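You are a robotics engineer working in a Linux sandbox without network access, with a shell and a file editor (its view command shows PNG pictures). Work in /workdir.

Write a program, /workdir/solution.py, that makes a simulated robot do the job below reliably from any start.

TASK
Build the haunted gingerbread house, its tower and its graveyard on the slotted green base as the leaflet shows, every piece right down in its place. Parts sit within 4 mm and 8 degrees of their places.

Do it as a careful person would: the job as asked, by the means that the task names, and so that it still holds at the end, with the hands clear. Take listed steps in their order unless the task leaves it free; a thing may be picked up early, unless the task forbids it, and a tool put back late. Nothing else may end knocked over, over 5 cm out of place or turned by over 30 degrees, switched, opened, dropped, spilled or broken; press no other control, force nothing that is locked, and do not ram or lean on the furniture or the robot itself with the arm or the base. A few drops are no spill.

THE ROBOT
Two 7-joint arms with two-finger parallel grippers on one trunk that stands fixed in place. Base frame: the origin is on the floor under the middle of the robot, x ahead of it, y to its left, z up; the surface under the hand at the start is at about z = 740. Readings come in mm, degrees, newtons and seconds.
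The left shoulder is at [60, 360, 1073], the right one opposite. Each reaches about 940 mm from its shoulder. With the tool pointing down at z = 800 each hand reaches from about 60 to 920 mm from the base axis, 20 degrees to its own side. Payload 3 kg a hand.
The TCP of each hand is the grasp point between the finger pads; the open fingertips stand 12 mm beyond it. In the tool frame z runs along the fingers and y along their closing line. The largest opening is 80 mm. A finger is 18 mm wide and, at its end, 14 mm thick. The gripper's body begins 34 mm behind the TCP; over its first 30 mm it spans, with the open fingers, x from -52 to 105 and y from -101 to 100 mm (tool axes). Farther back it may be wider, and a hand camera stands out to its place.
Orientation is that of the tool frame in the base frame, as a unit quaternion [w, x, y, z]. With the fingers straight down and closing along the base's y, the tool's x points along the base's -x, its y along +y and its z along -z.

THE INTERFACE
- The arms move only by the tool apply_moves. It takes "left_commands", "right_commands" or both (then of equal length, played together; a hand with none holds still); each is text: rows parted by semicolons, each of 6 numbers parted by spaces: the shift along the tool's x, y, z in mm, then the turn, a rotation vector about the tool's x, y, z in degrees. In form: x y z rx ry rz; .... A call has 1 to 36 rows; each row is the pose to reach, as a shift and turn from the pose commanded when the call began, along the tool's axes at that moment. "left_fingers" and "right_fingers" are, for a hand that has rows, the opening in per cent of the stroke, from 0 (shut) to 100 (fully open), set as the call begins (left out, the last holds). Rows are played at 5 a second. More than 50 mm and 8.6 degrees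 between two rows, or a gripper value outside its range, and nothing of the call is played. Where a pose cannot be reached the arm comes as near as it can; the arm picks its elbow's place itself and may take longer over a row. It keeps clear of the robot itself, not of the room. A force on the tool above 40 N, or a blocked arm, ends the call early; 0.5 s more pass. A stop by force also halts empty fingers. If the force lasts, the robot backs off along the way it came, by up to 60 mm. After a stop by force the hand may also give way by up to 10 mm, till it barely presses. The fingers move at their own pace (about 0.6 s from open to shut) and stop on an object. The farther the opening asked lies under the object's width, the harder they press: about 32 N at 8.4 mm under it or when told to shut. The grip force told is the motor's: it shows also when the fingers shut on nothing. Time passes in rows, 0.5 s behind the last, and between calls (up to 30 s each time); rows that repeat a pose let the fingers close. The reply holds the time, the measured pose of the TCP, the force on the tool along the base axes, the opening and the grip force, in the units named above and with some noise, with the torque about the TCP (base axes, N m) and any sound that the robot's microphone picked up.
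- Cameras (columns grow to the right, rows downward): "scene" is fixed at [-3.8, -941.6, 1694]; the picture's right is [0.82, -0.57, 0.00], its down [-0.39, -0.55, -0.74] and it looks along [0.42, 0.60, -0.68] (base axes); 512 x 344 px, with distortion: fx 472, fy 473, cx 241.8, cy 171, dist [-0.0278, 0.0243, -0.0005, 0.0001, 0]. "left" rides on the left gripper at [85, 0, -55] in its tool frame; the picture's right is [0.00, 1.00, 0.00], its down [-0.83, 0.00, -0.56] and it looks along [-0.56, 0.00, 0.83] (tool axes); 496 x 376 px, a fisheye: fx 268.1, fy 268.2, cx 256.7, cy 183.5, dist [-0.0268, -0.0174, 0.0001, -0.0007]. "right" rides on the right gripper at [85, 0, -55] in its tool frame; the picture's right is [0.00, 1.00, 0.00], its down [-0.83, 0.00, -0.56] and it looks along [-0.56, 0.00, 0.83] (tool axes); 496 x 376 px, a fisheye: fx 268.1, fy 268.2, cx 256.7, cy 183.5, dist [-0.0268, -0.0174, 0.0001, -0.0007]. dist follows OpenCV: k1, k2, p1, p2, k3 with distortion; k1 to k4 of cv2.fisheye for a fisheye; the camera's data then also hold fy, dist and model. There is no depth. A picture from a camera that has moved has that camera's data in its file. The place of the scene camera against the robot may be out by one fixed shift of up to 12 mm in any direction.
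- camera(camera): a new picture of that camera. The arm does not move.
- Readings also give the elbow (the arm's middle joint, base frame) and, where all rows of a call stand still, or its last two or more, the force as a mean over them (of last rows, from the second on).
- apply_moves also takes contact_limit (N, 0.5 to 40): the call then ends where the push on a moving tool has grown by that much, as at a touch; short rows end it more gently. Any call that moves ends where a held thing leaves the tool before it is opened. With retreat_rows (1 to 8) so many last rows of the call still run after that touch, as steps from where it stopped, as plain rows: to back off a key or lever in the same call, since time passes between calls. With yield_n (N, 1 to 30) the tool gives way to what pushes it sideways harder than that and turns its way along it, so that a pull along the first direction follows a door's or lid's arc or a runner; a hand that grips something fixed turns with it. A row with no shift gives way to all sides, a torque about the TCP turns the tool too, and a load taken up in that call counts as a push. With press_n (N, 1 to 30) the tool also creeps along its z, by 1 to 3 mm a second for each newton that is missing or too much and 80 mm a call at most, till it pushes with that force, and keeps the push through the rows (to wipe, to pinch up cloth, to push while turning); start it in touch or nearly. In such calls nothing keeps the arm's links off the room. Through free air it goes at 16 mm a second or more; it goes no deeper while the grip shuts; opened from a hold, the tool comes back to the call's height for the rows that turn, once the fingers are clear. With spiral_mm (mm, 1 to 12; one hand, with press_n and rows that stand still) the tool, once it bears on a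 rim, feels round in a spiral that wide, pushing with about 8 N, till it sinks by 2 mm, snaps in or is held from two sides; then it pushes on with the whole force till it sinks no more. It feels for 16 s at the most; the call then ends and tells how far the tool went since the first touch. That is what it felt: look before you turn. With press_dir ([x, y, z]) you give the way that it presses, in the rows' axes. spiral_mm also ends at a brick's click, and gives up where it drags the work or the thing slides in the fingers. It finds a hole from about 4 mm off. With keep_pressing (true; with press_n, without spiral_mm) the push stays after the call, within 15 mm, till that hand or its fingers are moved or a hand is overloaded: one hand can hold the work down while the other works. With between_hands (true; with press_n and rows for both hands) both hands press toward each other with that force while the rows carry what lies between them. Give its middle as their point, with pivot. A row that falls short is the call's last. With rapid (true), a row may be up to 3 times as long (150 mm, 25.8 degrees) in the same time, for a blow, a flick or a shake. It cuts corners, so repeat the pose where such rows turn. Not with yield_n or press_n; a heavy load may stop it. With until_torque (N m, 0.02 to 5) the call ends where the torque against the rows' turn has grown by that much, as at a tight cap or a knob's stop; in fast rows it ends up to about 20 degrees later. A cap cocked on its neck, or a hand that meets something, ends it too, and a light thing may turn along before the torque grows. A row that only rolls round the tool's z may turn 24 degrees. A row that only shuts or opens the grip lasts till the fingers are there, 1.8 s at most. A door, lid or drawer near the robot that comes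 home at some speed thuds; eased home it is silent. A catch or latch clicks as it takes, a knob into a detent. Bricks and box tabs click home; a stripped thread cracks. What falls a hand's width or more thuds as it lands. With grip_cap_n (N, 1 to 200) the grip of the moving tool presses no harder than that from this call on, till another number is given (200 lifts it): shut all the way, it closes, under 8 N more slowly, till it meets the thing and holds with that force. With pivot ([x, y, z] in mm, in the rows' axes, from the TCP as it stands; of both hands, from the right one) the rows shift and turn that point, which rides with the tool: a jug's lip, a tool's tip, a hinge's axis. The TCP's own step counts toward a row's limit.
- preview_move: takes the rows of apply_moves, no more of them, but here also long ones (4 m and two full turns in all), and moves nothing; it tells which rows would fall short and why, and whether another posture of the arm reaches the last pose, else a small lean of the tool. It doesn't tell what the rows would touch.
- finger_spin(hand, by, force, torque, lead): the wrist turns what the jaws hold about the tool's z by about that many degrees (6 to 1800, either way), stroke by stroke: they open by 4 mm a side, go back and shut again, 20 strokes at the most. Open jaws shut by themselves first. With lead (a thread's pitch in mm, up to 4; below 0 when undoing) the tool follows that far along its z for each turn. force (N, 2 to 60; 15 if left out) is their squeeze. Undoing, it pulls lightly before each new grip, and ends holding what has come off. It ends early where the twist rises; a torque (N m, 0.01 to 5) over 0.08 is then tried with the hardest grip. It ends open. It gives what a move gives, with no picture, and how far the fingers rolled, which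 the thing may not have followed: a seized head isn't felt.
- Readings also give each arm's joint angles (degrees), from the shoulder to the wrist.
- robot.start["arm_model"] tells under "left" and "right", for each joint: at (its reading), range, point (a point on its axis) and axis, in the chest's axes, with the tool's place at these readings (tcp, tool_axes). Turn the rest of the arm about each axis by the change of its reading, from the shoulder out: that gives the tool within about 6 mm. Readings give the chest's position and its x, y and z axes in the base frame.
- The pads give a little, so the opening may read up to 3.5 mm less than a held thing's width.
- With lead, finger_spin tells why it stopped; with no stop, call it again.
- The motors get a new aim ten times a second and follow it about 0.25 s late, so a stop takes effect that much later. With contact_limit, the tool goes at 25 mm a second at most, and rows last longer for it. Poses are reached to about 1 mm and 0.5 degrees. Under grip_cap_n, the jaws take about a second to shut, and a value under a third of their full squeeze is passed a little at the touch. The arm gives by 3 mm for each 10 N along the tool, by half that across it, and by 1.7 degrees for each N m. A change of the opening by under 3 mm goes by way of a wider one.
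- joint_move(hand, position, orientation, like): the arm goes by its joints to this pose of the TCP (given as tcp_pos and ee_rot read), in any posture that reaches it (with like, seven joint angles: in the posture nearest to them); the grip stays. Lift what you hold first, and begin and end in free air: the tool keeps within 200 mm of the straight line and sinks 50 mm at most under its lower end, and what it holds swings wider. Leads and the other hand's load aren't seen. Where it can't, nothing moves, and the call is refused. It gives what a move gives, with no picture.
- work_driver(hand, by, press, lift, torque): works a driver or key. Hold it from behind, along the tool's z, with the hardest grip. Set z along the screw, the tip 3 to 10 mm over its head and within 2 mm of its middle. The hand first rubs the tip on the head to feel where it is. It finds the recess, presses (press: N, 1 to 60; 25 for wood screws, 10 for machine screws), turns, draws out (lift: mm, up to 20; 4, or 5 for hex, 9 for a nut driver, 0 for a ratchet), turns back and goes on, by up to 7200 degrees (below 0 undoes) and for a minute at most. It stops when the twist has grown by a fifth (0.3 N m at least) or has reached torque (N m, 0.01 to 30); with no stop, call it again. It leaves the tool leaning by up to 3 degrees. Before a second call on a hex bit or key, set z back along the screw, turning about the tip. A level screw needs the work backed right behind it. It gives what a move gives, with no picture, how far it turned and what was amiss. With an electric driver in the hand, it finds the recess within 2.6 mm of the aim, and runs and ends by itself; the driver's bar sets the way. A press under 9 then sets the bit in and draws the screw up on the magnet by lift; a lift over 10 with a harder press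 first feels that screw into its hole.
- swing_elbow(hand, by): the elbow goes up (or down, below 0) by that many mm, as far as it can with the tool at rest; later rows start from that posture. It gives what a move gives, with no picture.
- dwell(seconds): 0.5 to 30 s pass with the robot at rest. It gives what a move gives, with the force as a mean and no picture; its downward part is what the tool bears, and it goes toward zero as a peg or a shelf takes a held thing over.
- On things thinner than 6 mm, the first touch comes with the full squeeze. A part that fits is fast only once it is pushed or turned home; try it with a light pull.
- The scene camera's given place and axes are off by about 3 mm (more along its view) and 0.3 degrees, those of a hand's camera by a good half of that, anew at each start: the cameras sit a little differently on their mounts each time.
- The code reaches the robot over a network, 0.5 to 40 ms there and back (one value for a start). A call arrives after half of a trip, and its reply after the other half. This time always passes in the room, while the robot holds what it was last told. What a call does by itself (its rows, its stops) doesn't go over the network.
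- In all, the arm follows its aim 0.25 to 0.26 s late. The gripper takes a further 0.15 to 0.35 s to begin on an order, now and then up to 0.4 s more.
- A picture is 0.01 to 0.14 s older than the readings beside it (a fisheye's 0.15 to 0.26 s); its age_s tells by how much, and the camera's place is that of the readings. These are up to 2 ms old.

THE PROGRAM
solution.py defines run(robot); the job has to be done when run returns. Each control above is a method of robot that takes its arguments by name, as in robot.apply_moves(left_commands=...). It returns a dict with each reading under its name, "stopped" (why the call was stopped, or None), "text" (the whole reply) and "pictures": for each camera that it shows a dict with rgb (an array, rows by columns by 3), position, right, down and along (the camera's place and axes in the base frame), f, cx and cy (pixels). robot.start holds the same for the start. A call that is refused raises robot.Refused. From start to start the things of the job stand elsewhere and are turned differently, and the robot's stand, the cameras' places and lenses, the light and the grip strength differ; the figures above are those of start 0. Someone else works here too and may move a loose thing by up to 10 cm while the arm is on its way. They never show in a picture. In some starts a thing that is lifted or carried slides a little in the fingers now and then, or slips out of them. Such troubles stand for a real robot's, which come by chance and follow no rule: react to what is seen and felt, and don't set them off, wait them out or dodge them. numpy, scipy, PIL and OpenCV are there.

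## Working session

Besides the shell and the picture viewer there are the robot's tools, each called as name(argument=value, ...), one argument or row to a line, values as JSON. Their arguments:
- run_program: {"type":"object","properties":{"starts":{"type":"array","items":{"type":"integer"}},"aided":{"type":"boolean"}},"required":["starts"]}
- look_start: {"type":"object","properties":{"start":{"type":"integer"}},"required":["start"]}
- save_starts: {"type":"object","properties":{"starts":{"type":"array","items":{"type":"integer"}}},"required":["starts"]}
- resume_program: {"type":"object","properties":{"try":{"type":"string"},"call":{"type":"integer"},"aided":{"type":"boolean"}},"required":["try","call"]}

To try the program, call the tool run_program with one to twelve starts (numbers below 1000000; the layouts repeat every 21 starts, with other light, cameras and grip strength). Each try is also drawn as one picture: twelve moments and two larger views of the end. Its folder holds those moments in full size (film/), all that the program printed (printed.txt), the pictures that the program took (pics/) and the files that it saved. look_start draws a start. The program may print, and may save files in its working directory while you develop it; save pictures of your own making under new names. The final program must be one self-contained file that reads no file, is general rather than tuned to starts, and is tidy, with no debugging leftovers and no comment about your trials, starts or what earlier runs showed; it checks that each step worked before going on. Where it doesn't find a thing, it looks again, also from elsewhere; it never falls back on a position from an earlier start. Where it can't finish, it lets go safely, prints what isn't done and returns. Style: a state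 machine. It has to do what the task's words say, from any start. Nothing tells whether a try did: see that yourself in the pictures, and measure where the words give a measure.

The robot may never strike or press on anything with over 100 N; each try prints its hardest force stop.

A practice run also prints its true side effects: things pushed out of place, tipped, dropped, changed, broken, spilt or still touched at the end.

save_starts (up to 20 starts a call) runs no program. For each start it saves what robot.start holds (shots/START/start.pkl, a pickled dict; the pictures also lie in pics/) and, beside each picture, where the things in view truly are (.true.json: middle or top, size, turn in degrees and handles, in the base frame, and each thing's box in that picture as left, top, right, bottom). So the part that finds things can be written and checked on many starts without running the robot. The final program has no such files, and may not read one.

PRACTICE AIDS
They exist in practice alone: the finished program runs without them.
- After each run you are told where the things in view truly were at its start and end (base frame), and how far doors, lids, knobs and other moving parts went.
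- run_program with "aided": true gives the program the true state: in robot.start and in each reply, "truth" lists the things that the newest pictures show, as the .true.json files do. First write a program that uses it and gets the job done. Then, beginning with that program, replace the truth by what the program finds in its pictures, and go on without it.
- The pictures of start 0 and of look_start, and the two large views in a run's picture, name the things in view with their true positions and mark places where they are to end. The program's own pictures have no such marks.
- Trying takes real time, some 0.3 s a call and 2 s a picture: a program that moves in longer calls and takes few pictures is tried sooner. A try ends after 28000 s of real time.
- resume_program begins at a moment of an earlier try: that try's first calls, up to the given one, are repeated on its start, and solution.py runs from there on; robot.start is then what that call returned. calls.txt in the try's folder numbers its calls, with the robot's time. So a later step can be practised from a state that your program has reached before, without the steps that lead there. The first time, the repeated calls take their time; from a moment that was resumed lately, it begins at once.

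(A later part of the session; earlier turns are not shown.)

```bash
cd /workdir/dev; cat src/30_arm.py src/40_world.py
```

```text
# ----------------------------------------------------------------------------------------------
# The robot's body
# ----------------------------------------------------------------------------------------------

HANDS = ("left", "right")
OTHER = {"left": "right", "right": "left"}
STROKE = 80.0
DOWN = turn(y=180)
# The hand's camera in the tool's frame; its axes are the picture's right, down and line of sight.
LENS = pose_of((85, 0, -55), np.array([[0, 1, 0], [-0.8263, 0, -0.5632], [-0.5632, 0, 0.8263]]).T)

# Boxes (x, y, z ranges in the tool's frame): a finger, with y counted from its pad, and the hand.
FINGER = [((-9, 9), (0, 13.4), (-4.5, 12.4)), ((-10, 10), (8, 19.5), (-13, -4.5)), ((-10.5, 10.5), (10, 26), (-34, -13))]
PALM = [((-18, 18), (-96, 96), (-42, -34)), ((-22, 22), (-103, 103), (-78, -40)), ((-30, 30), (-103, 103), (-105, -78)),
        ((-52, -22), (-16, 16), (-82, -43)), ((74, 110), (-14, 14), (-80, -45)), ((28, 76), (-6, 6), (-97, -66)),
        ((-45, 45), (-45, 45), (-200, -100)), ((0, 80), (-80, 0), (-150, -105)), ((-8, 8), (-100, -45), (-122, -105))]
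HAND_BALLS = np.array([(0, 0, -12, 30), (0, -72, -70, 45), (0, -25, -70, 48), (0, 25, -70, 48), (0, 72, -70, 45),
                       (0, -40, -10, 28), (0, 40, -10, 28), (90, 0, -63, 26), (-35, 0, -62, 30), (0, 0, -140, 55),
                       (45, -45, -128, 40)], float)
PAD_Z, TIP_Z, APPROACH, BERTH = 4.0, 12.4, 40.0, 42.0
MIRROR = np.array([1, -1, 1])


def gripper_boxes(gap, sweep=0.0):
    """The low and high corners of the gripper's boxes, drawn out backwards by sweep."""
    finger = np.array(FINGER, float) + [[0], [gap / 2], [0]]
    boxes = np.sort(np.concatenate([finger, finger * MIRROR[:, None], PALM]), axis=2)
    return boxes[..., 0] - (0, 0, sweep), boxes[..., 1]


def box_depth(points, boxes):
    """How deep each point lies in the boxes (below zero: outside)."""
    low, high = boxes
    return np.minimum(points[:, None] - low, high - points[:, None]).min(2).max(1)


def box_skin(boxes, spacing, sweep=0.0):
    """Points on the outside of these boxes, drawn out backwards by sweep."""
    low, high = np.array(boxes, float)[..., 0] - (0, 0, sweep), np.array(boxes, float)[..., 1]
    points = np.array([point for a, b in zip(low, high) for point in product(
        *(np.linspace(u, v, 1 + int(np.ceil((v - u) / spacing))) for u, v in zip(a, b)))])
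    return points[box_depth(points, (low, high)) < 0.1]


FINGER_SKIN, PALM_SKIN = box_skin(FINGER, 4.5), box_skin(PALM[:6], 9)
WRIST_SKIN = box_skin(PALM[6:], 20)


@dataclass
class Grasps:
    """All grasps of a kind: the tool's poses in the part's frame by side and number, the part's
    width between the pads and the cost by number."""
    tools: np.ndarray
    widths: np.ndarray
    costs: np.ndarray


def pad_points(kind, heading, lean):
    """Where on the pads (x, z, cost) a hold may lie with the tool at this lean: in their middle; from the
    side also at their tips, and on a panel's rim at their corners, as a lying part needs."""
    points, tilt = [(0, PAD_Z, 0)], np.radians(90 - abs(lean))
    if kind.sides > 2 and abs(lean) >= 60:
        points.append((0, PAD_Z + 4, 1.6))
    if kind.sides == 2 and kind.peg and heading == ALONG and 35 < abs(lean) < 145:
        inset = min(9, 1.2 / max(abs(np.sin(tilt)), 0.01))
        points.append(((9 - inset) * np.sign(lean * tilt), TIP_Z - (2.4 - inset * abs(np.sin(tilt))) / np.cos(tilt),
                       2 + 3 * abs(tilt)))
    return points


@cache
def grasps_of(kind):
    """Each hold of the kind, with the tool leaning about the closing line as far as it can."""
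    found = []
    leans = range(-135, 136, 15) if kind.sides == ROUND else range(-130, 131, 10)
    for (middle, heading, slant, cost), lean in product(kind.holds, leans):
        for x, z, price in pad_points(kind, heading, lean):
            tool = shift(*middle) @ turn(y=slant) @ turn(z=heading) @ turn(y=lean) @ DOWN @ shift(-x, 0, -z)
            skin = carry(inverse(tool), kind.shape.skin)
            pinched = skin[(np.abs(skin[:, [0, 2]] - (0, PAD_Z)) < 9).all(1), 1]
            width, aside = np.ptp(pinched), (pinched.max() + pinched.min()) / 2
            if width < STROKE - 4 and box_depth(skin - (0, aside, 0), gripper_boxes(width + 3, APPROACH)).max() < -1:
                found.append((tool @ shift(y=aside), width, cost + price))
    tools, widths, costs = map(np.array, zip(*found))
    return Grasps(np.array([kind.twist(side) @ tools for side in range(kind.sides)]), widths, costs)


class Arm:
    """An arm's kinematics, from the robot's own description. Works on many postures at once. Its rival
    is the other arm when parked, as balls."""

    def __init__(self, model, chest):
        self.at = np.array(model["at"], float)
        self.low, self.high = np.array(model["range"], float).T
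        self.points = carry(chest, np.array(model["point"], float))
        self.axes = unit(np.array(model["axis"], float)) @ chest[:3, :3].T
        tool_axes = Rotation.from_matrix(np.array(model["tool_axes"], float).T).as_matrix()
        self.tool = chest @ pose_of(model["tcp"], tool_axes)
        self.shoulder = self.points[0]
        self.roll_sign = np.sign(self.axes[6] @ self.tool[:3, 2])
        self.home = self.solve((shift(370, 1.45 * self.shoulder[1], 1080) @ DOWN)[None])[0][0]
        self.trunk = np.array([(*(self.shoulder - (0, 0, drop)), 110) for drop in (0, 150, 300)])
        self.rival = None

    def forward(self, joints):
        """The tool's poses, and a point on each joint's axis with that axis."""
        moved = np.tile(np.eye(4), (len(joints), 1, 1))
        points, axes = [], []
        for point, axis, change in zip(self.points, self.axes, np.radians(joints - self.at).T):
            points.append(moved[:, :3, :3] @ point + moved[:, :3, 3])
            axes.append(moved[:, :3, :3] @ axis)
            cross = np.cross(np.eye(3), axis)
            step = np.tile(np.eye(4), (len(joints), 1, 1))
            step[:, :3, :3] += np.sin(change)[:, None, None] * cross + (1 - np.cos(change))[:, None, None] * (cross @ cross)
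            step[:, :3, 3] = point - step[:, :3, :3] @ point
            moved = moved @ step
        return moved @ self.tool, np.stack(points, 1), np.stack(axes, 1)

    def step_towards(self, joints, goals, ease):
        """One damped step towards the goals that also eases the elbow up. Returns joints and misses."""
        tools, points, axes = self.forward(joints)
        twist = Rotation.from_matrix(goals[:, :3, :3] @ tools[:, :3, :3].transpose(0, 2, 1)).as_rotvec()
        error = np.hstack([(goals[:, :3, 3] - tools[:, :3, 3]) / 300, twist])
        miss = np.linalg.norm(error, axis=1)
        error *= np.minimum(1, 0.4 / np.maximum(miss, 1e-9))[:, None]
        rates = np.concatenate([np.cross(axes, tools[:, None, :3, 3] - points) / 300, axes], 2)
        wish = -ease * np.radians(joints) * (0, 0, 1, 0, 0.3, 0, 0)
        stiffness = rates.transpose(0, 2, 1) @ rates + (1e-4 + 0.05 * miss ** 2)[:, None, None] * np.eye(6)
        wanted = error - (wish[:, None] @ rates)[:, 0]
        change = (rates @ np.linalg.solve(stiffness, wanted[..., None]))[..., 0] + wish
        joints = joints + np.degrees(np.clip(change, -0.4, 0.4))
        joints[:, :6] = np.clip(joints[:, :6], self.low[:6] + (4, 4, 4, 24, 4, 6), self.high[:6] - 4)
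        return joints, 300 * miss

    def solve(self, goals, joints=None):
        """An elbow-up posture for each goal, near the joints if given, and its strain (inf where the
        goal is out of reach)."""
        if not len(goals):
            return np.zeros((0, 7)), np.zeros(0)
        middle = (self.low[6] + self.high[6]) / 2
        if joints is None:
            reach = goals[:, :3, 3] - 200 * goals[:, :3, 2] - self.shoulder
            joints = np.tile([0.0, 25, 0, 105, 0, 50, 0], (len(goals), 1))
            joints[:, 0] = np.degrees(np.arctan2(reach[:, 1], reach[:, 0])) * np.sign(self.axes[0, 2])
            off = self.forward(joints)[0][:, :3, :3].transpose(0, 2, 1) @ goals[:, :3, :3]
            joints[:, 6] = self.roll_sign * np.degrees(np.arctan2(off[:, 1, 0] - off[:, 0, 1], off[:, 0, 0] + off[:, 1, 1]))
            for _ in range(14):
                joints, _ = self.step_towards(joints, goals, 0.3)
            joints[:, 6] = (joints[:, 6] - middle + 180) % 360 - 180 + middle
        for _ in range(8):
            joints, miss = self.step_towards(joints, goals, 0.0)
        return joints, np.where(miss < 0.5, self.strain(joints), np.inf)

    def strain(self, joints):
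        """A cost for postures near full stretch, near a straight wrist or near a joint's end."""
        room = np.minimum(joints - self.low, self.high - joints)
        cost = (np.maximum(0, 62 - joints[:, 3]) / 20) ** 2 + (np.maximum(0, 22 - joints[:, 5]) / 16) ** 2
        cost += ((np.maximum(0, 30 - room) / 20) ** 2 * (1, 1, 1, 0.3, 1, 0, 1)).sum(1) + (joints[:, 4] / 150) ** 2
        return np.where((room[:, 6] > 7) & (joints[:, 3] > 37), cost, np.inf)

    def balls(self, joints):
        """Balls (x, y, z, radius) that cover the arm, from the upper arm to the wrist."""
        tools, points, _ = self.forward(joints)
        elbow, wrist = points[:, 3], points[:, 4]
        head = tools[:, :3, 3] - 207 * tools[:, :3, 2]
        chain = [((self.shoulder + elbow) / 2, 80), (elbow, 95), (wrist, 68), (head, 55)]
        chain += [(elbow + share * (wrist - elbow), 72) for share in (0.3, 0.55, 0.8)]
        return np.stack([np.column_stack([middle, np.full(len(tools), radius)]) for middle, radius in chain], 1)

    def all_balls(self, joints):
        """Balls that cover the arm and its hand."""
        hand = np.tile(HAND_BALLS, (len(joints), 1, 1))
        hand[..., :3] = carry(self.forward(joints)[0], HAND_BALLS[:, :3])
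        return np.concatenate([self.balls(joints), hand], 1)


def arms_of(start):
    """The two arms, from the robot's first reading."""
    chest = pose_of(start["chest position"], np.array(start["chest axes"]).T)
    arms = {hand: Arm(start["arm_model"][hand], chest) for hand in HANDS}
    for hand, arm in arms.items():
        arms[OTHER[hand]].rival = arm.all_balls(arm.home[None])[0] + (0, 0, 0, BERTH)
    return arms


def ball_gap(sets, balls):
    """The gap between each set of balls and these balls."""
    return (np.linalg.norm(sets[..., None, :3] - balls[:, :3], axis=-1) - sets[..., None, 3] - balls[:, 3]).min((-1, -2))


# ----------------------------------------------------------------------------------------------
# What is on the table
# ----------------------------------------------------------------------------------------------

@dataclass(eq=False)
class Thing:
    """Something on the table. Its pose is None while it has not been seen, and doubt is how far
    that pose may be out. A seated part has its tab or peg in a slot or hole; faced is how
    clearly its marks have been seen; a fallen part may lie anyhow. What is no part always stands at
    its level. Misgrips are the tool's poses at which it could not be picked up, and stopovers
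    counts how often it has been let go short of its place."""
    name: str
    shape: Shape
    kind: Kind = None
    pose: np.ndarray = None
    doubt: float = 0.0
    seated: bool = False
    level: float = None
    faced: float = 0.0
    fallen: bool = False
    misgrips: list = field(default_factory=list)
    stopovers: int = 0

    @property
    def middle(self):
        return carry(self.pose, self.shape.middle)


def laid_on(heights, points, poses):
    """The poses moved up or down until one of the points, given in their frames, touches these heights."""
    points, poses = carry(poses, points), poses.copy()
    poses[..., 2, 3] += (heights(points) - points[..., 2]).max(-1)
    return poses


class World:
    def __init__(self):
        self.base, self.bench = Thing("base", BASE, level=BASE_Z), Thing("bench", BENCH, level=RACK_Z)
        self.leaflet = Thing("leaflet", LEAFLET, doubt=4, level=TABLE_Z)
        self.places = leaflet_places()
        self.racks = [Place(0, name, shift(x, y), "bench") for name, x, y in RACK_SLOTS + RACK_HOLES]
        self.parts = [Thing(place.kind, KINDS[place.kind].shape, KINDS[place.kind]) for place in self.places]

    def seen(self, *but):
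        things = [self.base, self.bench, self.leaflet] + self.parts
        return [thing for thing in things if thing.pose is not None and thing not in but]

    def copy(self):
        things = [self.base, self.bench, self.leaflet] + self.parts
        return deepcopy(self, {id(fixed): fixed for thing in things for fixed in (thing.shape, thing.kind)})

    def open_places(self):
        return [place for place in self.places if place.part is None]

    def spare_parts(self, kind=None):
        """The parts, of this kind if one is named, that are not yet in a place of the leaflet."""
        return [part for part in self.parts
                if kind in (None, part.name) and all(place.part is not part for place in self.places)]

    def fill(self, place, part):
        """Notes that the part stands in this place, where it has been seen but upright and right down."""
        goal = self.goal(place)
        heading = yaw_of(part.pose)
        if part.kind.sides != ROUND and part.kind.peg:
            heading = yaw_of(goal) + 360 / part.kind.sides * round((heading - yaw_of(goal)) * part.kind.sides / 360)
        place.part, part.pose = part, shift(*part.pose[:2, 3], goal[2, 3]) @ turn(z=heading)

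    def reopen(self, part):
        for place in self.places:
            if place.part is part:
                place.part = None

    def below(self, place):
        """The place of the part that bears this one, if a part does."""
        return next((other for other in self.places if other.kind == place.on), None)

    def bears(self, place):
        """Whether a part has been put on or over the part of this place."""
        return any(other.part and (other.on == place.kind or (other.kind == "roof" and place.step < other.step))
                   for other in self.places)

    def ground(self, place):
        """The base or the bench, whichever bears this place."""
        return self.bench if place.on == "bench" else self.base

    def goal(self, place):
        """The pose that the part of this place is to have, as things stand now."""
        below = self.below(place)
        if below is None:
            return self.ground(place).pose @ place.pose
        goal = self.goal(below) @ place.pose
        if below.part is not None:
            goal[:2, 3] = (below.part.pose @ place.pose)[:2, 3]
            if place.on == "roof":
                goal = goal @ turn(z=(yaw_of(below.part.pose) - yaw_of(goal) + 45) % 90 - 45)
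        return goal

    def floor(self, points):
        """The height of the table, mat, rack or base under each point."""
        height = np.full(points.shape[:-1], TABLE_Z)
        for slab in (self.bench, self.base):
            for solid in slab.shape.solids if slab.pose is not None else ():
                local, low, high = carry(inverse(slab.pose), points), solid.corners.min(0), solid.corners.max(0)
                over = ((local[..., :2] > low[:2]) & (local[..., :2] < high[:2])).all(-1)
                height[over] = np.maximum(height[over], slab.pose[2, 3] + high[2])
        return height

    def laid_down(self, shape, poses):
        return laid_on(self.floor, shape.corners, poses)

    def sockets(self, part):
        """The free slots and holes of the racks and the base in which the part can stand."""
        others = [other.pose[:3, 3] for other in self.seen(part) if other.kind]
        return [place for place in self.racks + self.places
                if place.on in ("base", "bench") and part.kind.fits(KINDS[place.kind].peg)
                and all(np.linalg.norm(other - self.goal(place)[:3, 3]) > 20 for other in others)]

    def borne_by(self, ground):
        """The parts that are seated on the base, or those on the bench."""
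        seated = [part for part in self.seen() if part.seated]
        over = [np.abs(carry(inverse(self.base.pose), part.pose[:3, 3])) < BASE.corners.max(0) for part in seated]
        return [part for part, (x, y, _) in zip(seated, over) if (x and y) == (ground is self.base)]

    def put_ground(self, ground, pose):
        """Gives the base or the bench a new pose; what is seated on it goes along."""
        for part in self.borne_by(ground):
            part.pose = pose @ inverse(ground.pose) @ part.pose
        ground.pose = pose


@lru_cache(maxsize=64)
def heights_of(shape, pose_bytes, doubt):
    """The shape's top as seen from above, on a millimetre grid, and that grid's first corner."""
    pose = np.frombuffer(pose_bytes).reshape(4, 4)
    corners, ceiling = carry(pose, shape.corners)[:, :2], 2000.0
    low, high = np.floor(corners.min(0) - doubt).astype(int), np.ceil(corners.max(0) + doubt).astype(int) + 1
    grid = np.mgrid[low[0]:high[0], low[1]:high[1]].reshape(2, -1).T
    eyes = carry(inverse(pose), np.column_stack([grid, np.full(len(grid), ceiling)]))
    depth = np.min([solid.entry(eyes, -pose[2:3, :3]) for solid in shape.solids], axis=0)
    heights = np.maximum(ceiling - depth, 0).reshape(high - low).astype(np.float32)
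    return cv2.dilate(heights, cv2.getStructuringElement(cv2.MORPH_ELLIPSE, (2 * doubt + 1,) * 2)), low


class Terrain:
    """The heights of the table and of these things on it, to keep the robot clear of them."""
    CORNER, CELLS, MARGINS = np.array([200, -850]), np.array([1050, 1600]), (0, 1, 2, 3, 5, 7, 10, 14, 20)

    def __init__(self, things):
        heights = np.full(self.CELLS, 4 * TABLE_Z, np.int16)
        for thing in things:
            patch, low = heights_of(thing.shape, thing.pose.tobytes(), round(thing.doubt))
            (x, y), (width, depth) = np.clip(low - self.CORNER, 0, self.CELLS - patch.shape), patch.shape
            heights[x:x + width, y:y + depth] = np.maximum(heights[x:x + width, y:y + depth], 4 * patch)
        self.layers = [heights]
        for margin in range(1, self.MARGINS[-1] + 1):
            heights = cv2.dilate(heights, cv2.getStructuringElement(cv2.MORPH_CROSS if margin % 2 else cv2.MORPH_RECT, (3, 3)))
            if margin in self.MARGINS:
                self.layers.append(heights)

    def cells(self, points):
        return tuple(np.moveaxis(np.clip(np.rint(points[..., :2] - self.CORNER).astype(int), 0, self.CELLS - 1), -1, 0))

    def heights(self, points):
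        return self.layers[0][self.cells(points)] / 4

    def room(self, points):
        """For each set of points (the last two axes), its distance from the terrain, up to 20 mm."""
        sets = points.reshape(-1, *points.shape[-2:])
        which, number = np.nonzero(sets[..., 2] < self.layers[0].max() / 4 + self.MARGINS[-1])
        near = sets[which, number]
        x, y = self.cells(near)
        each, doubtful = np.full(len(near), -np.inf), np.arange(len(near))
        for margin, layer in zip(self.MARGINS[::-1], self.layers[::-1]):
            doubtful = doubtful[each[doubtful] < margin]
            above = near[doubtful, 2] - layer[x[doubtful], y[doubtful]] / 4
            each[doubtful] = np.maximum(each[doubtful], np.minimum(margin, above))
        room = np.full(len(sets), float(self.MARGINS[-1]))
        np.minimum.at(room, which, each)
        return room.reshape(points.shape[:-2])

    def finger_room(self, tools, gaps):
        finger = FINGER_SKIN + np.multiply.outer(np.broadcast_to(gaps, len(tools)) / 2, (0, 1, 0))[:, None]
        return self.room(carry(tools, np.concatenate([finger, finger * MIRROR], 1)))

    def arm_room(self, tools, balls):
        """The room around the hand, less its fingers, and around the arm."""
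        under = (balls[:, :, None, :3] + balls[:, :, None, 3:] * UNDERSIDE).reshape(-1, balls.shape[1] * len(UNDERSIDE), 3)
        return np.min([self.room(carry(tools, PALM_SKIN)) - 3.5, self.room(carry(tools, WRIST_SKIN)) - 7,
                       self.room(under) - 5], axis=0)


UNDERSIDE = np.vstack([[(0, 0, -1)]] + [np.column_stack([circle(np.cos(dip), 10), np.full(10, -np.sin(dip))])
                                        for dip in (0, 0.5, 1)])


# ----------------------------------------------------------------------------------------------
# How to take hold of a part and where to put it
# ----------------------------------------------------------------------------------------------

@dataclass
class Stances:
    """An arm at a part in one pose, for every grasp (by side and number): the tool's pose, the
    posture, and the cost and the fingers' opening for picking the part up and for letting it go."""
    tools: np.ndarray
    joints: np.ndarray
    pick_cost: np.ndarray
    pick_opening: np.ndarray
    put_cost: np.ndarray
    put_opening: np.ndarray


def crowding(room):
    """The cost of having so little room."""
    return np.where(room > 0.4, (np.maximum(0, 7 - room) / 3.5) ** 2, np.inf)


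def stances(terrain, arm, grasps, pose, seated):
    tools, sides = (pose @ grasps.tools).reshape(-1, 4, 4), len(grasps.tools)
    widths = np.tile(grasps.widths, sides)
    lean = angle_between(tools[:, :3, 2], -UP)
    cost = np.where(lean < 86, np.tile(grasps.costs, sides) / 2 + (lean / 55) ** 2 + (np.maximum(0, lean - 62) / 10) ** 2, np.inf)
    if not seated:
        slant = np.degrees(np.arcsin(np.abs(tools[:, 2, 1]).clip(0, 1)))
        cost += np.where(slant < 30, (slant / 12) ** 2, np.inf)
    joints, room = np.zeros((len(tools), 7)), np.zeros(len(tools))
    live = np.isfinite(cost)
    joints[live], strain = arm.solve(tools[live])
    cost[live] += np.maximum(strain, arm.solve(shift(z=APPROACH) @ tools[live], joints[live])[1])
    live = np.isfinite(cost)
    balls = arm.balls(joints[live])
    room[live] = np.minimum(terrain.arm_room(tools[live], balls), terrain.arm_room(tools[live] @ shift(z=-APPROACH), balls))
    live &= room > 0
    live[live] = ball_gap(arm.all_balls(joints[live]), arm.rival) > 45
    tables = []
    for slacks in (((18, 0), (11, 0.4), (7, 1.2)), ((10, 0), (6, 0.3), (3.5, 0.8))):
        costs = np.full((len(slacks), len(tools)), np.inf)
        openings = np.minimum(STROKE, widths + np.array(slacks)[:, :1])
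        for n, (_, price) in enumerate(slacks):
            rooms = [terrain.finger_room(tools[live] @ shift(z=-back), gaps[live]) + 1.5
                     for back, gaps in ((0, widths), (0, openings[n]), (APPROACH / 2, openings[n]))]
            tight = np.where(np.min(rooms, axis=0) > 2, np.min(rooms + [room[live]], axis=0), 0)
            costs[n, live] = cost[live] + price + crowding(tight)
        tables += [costs.min(0), openings[costs.argmin(0), np.arange(len(tools))]]
    return Stances(*(table.reshape(sides, -1, *table.shape[1:]) for table in [tools, joints] + tables))
```

```bash
cd /workdir/dev; cat src/45_plan.py; cat p2m.out | tail -80
```

```text
@dataclass
class Leg:
    """One carrying of a part: where it is let go, what each twist there costs later, and by how many of its
    sides it is turned there; the hand, the grasp and its width; and the posture and the opening for picking
    it up or, once it is held, for letting it go."""
    cost: float
    part: Thing
    place: Place
    later: np.ndarray
    twist: int
    hand: str
    grasp: np.ndarray
    width: float
    joints: np.ndarray
    opening: float


def cheapest(legs):
    """The cheapest of these legs; None if none of them can be gone."""
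    return min((leg for leg in legs if leg and leg.cost < np.inf), key=lambda leg: leg.cost, default=None)


FACED, WELL_FACED = 0.35, 1.2


def heading_costs(part):
    """The cost of each twist at the part's place, for showing another side than the leaflet does."""
    kind = part.kind
    return (20 if kind.faces == 1 else 3) * (part.faced > FACED) * (np.arange(kind.sides) % (kind.sides // kind.faces) > 0)


# Points all over the bench and beside it, and a round patch of points about one.
SITES = np.array(list(product(range(-465, 466, 15), range(-120, 121, 15), [0])), float)
PATCH = np.vstack([[0, 0], circle(0.5, 6), circle(1, 12)]) @ np.eye(2, 3)


class Ways:
    """The ways in which a part can be carried from where it is."""
    STOPOVER = 3.0

    def __init__(self, world, arms, part):
        self.world, self.arms, self.part = world, arms, part
        self.terrain, self.grasps = Terrain(world.seen(part)), grasps_of(part.kind)

    @cached_property
    def start(self):
        """The stances at the part as it is, with a price on those that are like a misgrip."""
        start = self.at(self.part.pose, self.part.seated)
        for here, tool in product(start, self.part.misgrips):
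            alike = np.linalg.norm(here.tools[..., :3, 3] - tool[:3, 3], axis=-1) < 9
            alike &= (np.abs(here.tools[..., :3, 1] @ tool[:3, 1]) > 0.9) & (here.tools[..., :3, 2] @ tool[:3, 2] > 0.9)
            here.pick_cost += 1.5 * alike
        return start

    def pick_cost(self):
        return min(here.pick_cost.min() for here in self.start)

    def at(self, pose, seated=True):
        return [stances(self.terrain, self.arms[hand], self.grasps, pose, seated) for hand in HANDS]

    def costs(self, start, end):
        """The cost of each way between two poses: by the twist at the end, hand, side and number."""
        return np.array([[here.pick_cost + np.roll(there.put_cost, -twist, 0) for here, there in zip(start, end)]
                         for twist in range(self.part.kind.sides)])

    def leg(self, place, end, later):
        """The best leg to this place, given what each twist there costs later."""
        costs = self.costs(self.start, end) + np.reshape(later, (-1, 1, 1, 1))
        twist, hand, side, number = np.unravel_index(costs.argmin(), costs.shape)
        here = self.start[hand]
        return Leg(costs.min(), self.part, place, later, twist, HANDS[hand], self.grasps.tools[side, number],
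                   self.grasps.widths[number], here.joints[side, number], here.pick_opening[side, number])

    def rests(self):
        """Places on level, free patches beside the base where the part can be laid, in each way and heading."""
        world, part = self.world, self.part
        patches = carry(world.bench.pose, SITES[:, None] + max(26, 0.8 * part.shape.radius) * PATCH)
        patches[..., 2] = world.floor(patches) + 20
        middles = patches[:, 0]
        free = (np.ptp(patches[..., 2], axis=1) == 0) & (self.terrain.room(patches) > 19)
        free &= np.linalg.norm(middles - world.base.middle, axis=1) > 190
        nearest = np.min([np.linalg.norm(middles - other.middle, axis=1) for other in world.seen(part)], axis=0)
        merits = np.minimum(nearest, 130) - 0.2 * np.linalg.norm(middles - part.middle, axis=1) - 0.2 * middles[:, 0]
        for _ in range(2):
            if free.any():
                middle = middles[free][merits[free].argmax()]
                free &= np.linalg.norm(middles - middle, axis=1) > 100
                for tilt, heading in product(part.kind.rests[bool(part.kind.peg):], range(0, 360, 60)):
                    pose = shift(*middle) @ turn(z=heading) @ turn(x=tilt) @ shift(*-part.shape.middle)
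                    yield Place(0, part.name, inverse(world.bench.pose) @ world.laid_down(part.shape, pose), "bench", False)

    def onward(self, stop, middle, ends):
        """By the part's twist at a stop, the least cost of letting it go there and taking it on to one of the
        ends (place, stances and later costs)."""
        costs = [(self.costs(middle, end).min((1, 2, 3)), later) for _, end, later in ends]
        least = [min(np.min(cost + np.roll(later, -twist)) for cost, later in costs) for twist in range(self.part.kind.sides)]
        return np.array(least) + self.STOPOVER + self.part.stopovers + (stop.on == "base") + 2 * (not stop.socket)

    def first_leg(self, place):
        """The first leg of the best way to this place of the leaflet, if there is one. The harder the direct
        way is, the more stops are tried at which the part is let go and gripped anew."""
        end, middles = self.at(self.world.goal(place)), []
        ends = [(place, end, heading_costs(self.part))]
        best = cheapest([self.leg(*ends[0])])
        if max(self.pick_cost(), min(there.put_cost.min() for there in end)) == np.inf:
            return None
        for stops, worth_trying in ((self.world.sockets(self.part), 6), (self.rests(), 11), ((), 20), ((), 30)):
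            if not best or best.cost > worth_trying + self.part.stopovers:
                middles += [(stop, self.at(self.world.goal(stop), stop.socket)) for stop in stops]
                ends[1:] = [(stop, middle, self.onward(stop, middle, ends)) for stop, middle in middles]
                best = cheapest(self.leg(*each) for each in ends)
        return best

    def leg_aside(self):
        """The leg that puts the part aside where it is handy, if there is one."""
        for stops in ([socket for socket in self.world.sockets(self.part) if socket.on == "bench"], self.rests()):
            middles = [(stop, self.at(self.world.goal(stop), stop.socket)) for stop in stops]
            best = cheapest(self.leg(stop, middle, min(there.pick_cost.min() for there in middle)) for stop, middle in middles)
            if best:
                return best
        return None


class WaysOn(Ways):
    """The ways in which the part of a leg can be carried on as it sits in the hand, but not to the barred places."""

    def __init__(self, body, leg, barred):
        super().__init__(body.world, body.arms, leg.part)
        self.last, self.barred, self.joints = leg, barred, body.joints(leg.hand)
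        self.grasp = inverse(body.loads[leg.hand][1])
        tools = np.array([[leg.part.kind.twist(side) @ self.grasp] for side in range(leg.part.kind.sides)])
        self.held = Grasps(tools, np.array([leg.width]), np.zeros(1))

    def pick_cost(self):
        return 0.0

    def leg(self, place, _, later):
        last = self.last
        end = stances(self.terrain, self.arms[last.hand], self.held, self.world.goal(place), place.socket)
        costs = end.put_cost[:, 0] + later + np.linalg.norm((end.joints[:, 0] - self.joints) * JOINT_WEIGHTS, axis=1) / 150
        twist = np.argmin(costs + 2 * (place is last.place) * (np.arange(len(costs)) != last.twist))
        return replace(last, cost=np.inf if place in self.barred else costs[twist], place=place, later=later, twist=twist,
                       grasp=self.grasp, joints=end.joints[twist, 0], opening=end.put_opening[twist, 0])


def best_leg(world, arms, place):
    """The first leg for filling this place with one of the parts seen, if there is one."""
    parts = [part for part in world.spare_parts(place.kind) if part.pose is not None]
    there = [part for part in parts if np.linalg.norm((part.pose - world.goal(place))[:3, 3]) < 25]
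    return cheapest(Ways(world, arms, part).first_leg(place) for part in there or parts)


def rehearsal(world):
    """Fills the open places of a copy of the world one by one, yielding the copy and the place before each."""
    world = world.copy()
    for place in world.open_places():
        yield world, place
        place.part = world.spare_parts(place.kind)[0]
        place.part.pose, place.part.seated, place.part.doubt = world.goal(place), True, 0


def within_reach(world, arms):
    """Whether the hands can let every part go at its place with ease, as the base now stands."""
    world = world.copy()
    for part in world.spare_parts():
        part.pose = None
    for later, place in rehearsal(world):
        terrain, grasps = Terrain(later.seen()), grasps_of(KINDS[place.kind])
        if all(stances(terrain, arm, grasps, later.goal(place), True).put_cost.min() > 7 for arm in arms.values()):
            return False
    return True


def shut_in(world, arms):
    """The loose parts that will be much harder to pick up in their turn than they are now."""
    parts = []
    for later, place in rehearsal(world):
        part = later.spare_parts(place.kind)[0]
        now = world.parts[later.parts.index(part)]
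        if part.pose is not None and not part.seated and (cost := Ways(later, arms, part).pick_cost()) > 3.5:
            parts += [now] * bool(cost > Ways(world, arms, now).pick_cost() + 2)
    return parts


# ----------------------------------------------------------------------------------------------
# Sliding the base to where the hands can reach all of it
# ----------------------------------------------------------------------------------------------

BASE_RIM = np.unique(BASE.edges["at"][:, :2].round(), axis=0) @ np.eye(2, 3) - 7.5 * UP
BASE_SPOTS = np.array(list(product(range(-54, 55, 3), range(-141, 61, 3), [BASE_Z - RACK_Z])))


def base_path(world, arms):
    """Close poses that lead the base, as clear of the racks as can be, to between them and square to the
    bench. The path is empty if the hands reach all its places where it stands, or if it would jam."""
    if within_reach(world, arms):
        return []
    terrain = Terrain([world.bench] + world.borne_by(world.bench) + [world.leaflet] * (world.leaflet.pose is not None))
    start = inverse(world.bench.pose) @ world.base.pose
    spots, strides = np.array([shift(*spot) for spot in BASE_SPOTS]), cdist(BASE_SPOTS, BASE_SPOTS, "sqeuclidean")
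    costs, trail = cdist([start[:3, 3]], BASE_SPOTS, "sqeuclidean")[0], []
    for heading in yaw_of(start) * np.linspace(1.1, -0.3, 80).clip(0, 1):
        poses, totals = world.bench.pose @ spots @ turn(z=heading), costs + strides
        rooms = terrain.room(carry(poses, BASE_RIM))
        costs = totals.min(1) + np.maximum(0, 9 - rooms) ** 4 + np.maximum(0, poses[:, 0, 3] - 780)
        trail.append((poses, rooms, totals.argmin(1)))
    spot, path = (costs + 4 * cdist([(0, -15, 0)], BASE_SPOTS, "sqeuclidean")[0]).argmin(), []
    for poses, rooms, before in trail[::-1]:
        if rooms[spot] < 1:
            return []
        path, spot = [poses[spot]] + path, before[spot]
    return path


def handle_leg(world, arms, place, path):
    """The leg on which the side wall in this place, gripped low by its ends, draws the base along the path."""
    ways = Ways(world, arms, place.part)
    ends = ways.at(path[-1] @ inverse(world.base.pose) @ place.part.pose)
    for here, there in zip(ways.start, ends):
        fit_for_it = (ways.grasps.widths > 2 * PANEL) & (np.abs(there.joints - here.joints)[..., 6] < 150)
        here.pick_cost += np.where(fit_for_it, ways.grasps.tools[0, :, 2, 3] / 10, np.inf)
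    return cheapest([ways.leg(place, ends, np.array([0, np.inf]))])


def swept_parts(world, path):
    """The loose parts that the base would touch on this path."""
    return [part for part in world.spare_parts() if part.pose is not None and not part.seated
            and Terrain([part]).room(carry(np.array(path), BASE_RIM)).min() < 5]


3 42s BASE [ -0. -15.] yaw -90 11s early spir:r4 early chim:r0 early pump:r0 **NONE window gable slim:r4 pump:r4 **NONE ghost tree:l5>bench tree:l1 grav:r5
16 76s BASE [  0. -15.] yaw -90 11s early slim:r0 early pump:r0 slim:r14>lie90 slim:r3 chim:r5 ghos:r13>bench ghos:r3 grav:r7
19 27s BASE [  0. -15.] yaw -90 11s wide:r5(head) grav:r5
20 36s **NONE pumpkin grav:r5
4 42s shut spir:r1lie shut pump:r1 pump:r3 grav:r5
8 40s ghos:r20>lie98 ghos:r12>bench ghos:r1 grav:r5
12 45s spir:r8>lie31 spir:r0 pump:r9>bench pump:r4 grav:l4 grav:l8>bench grav:l5
```

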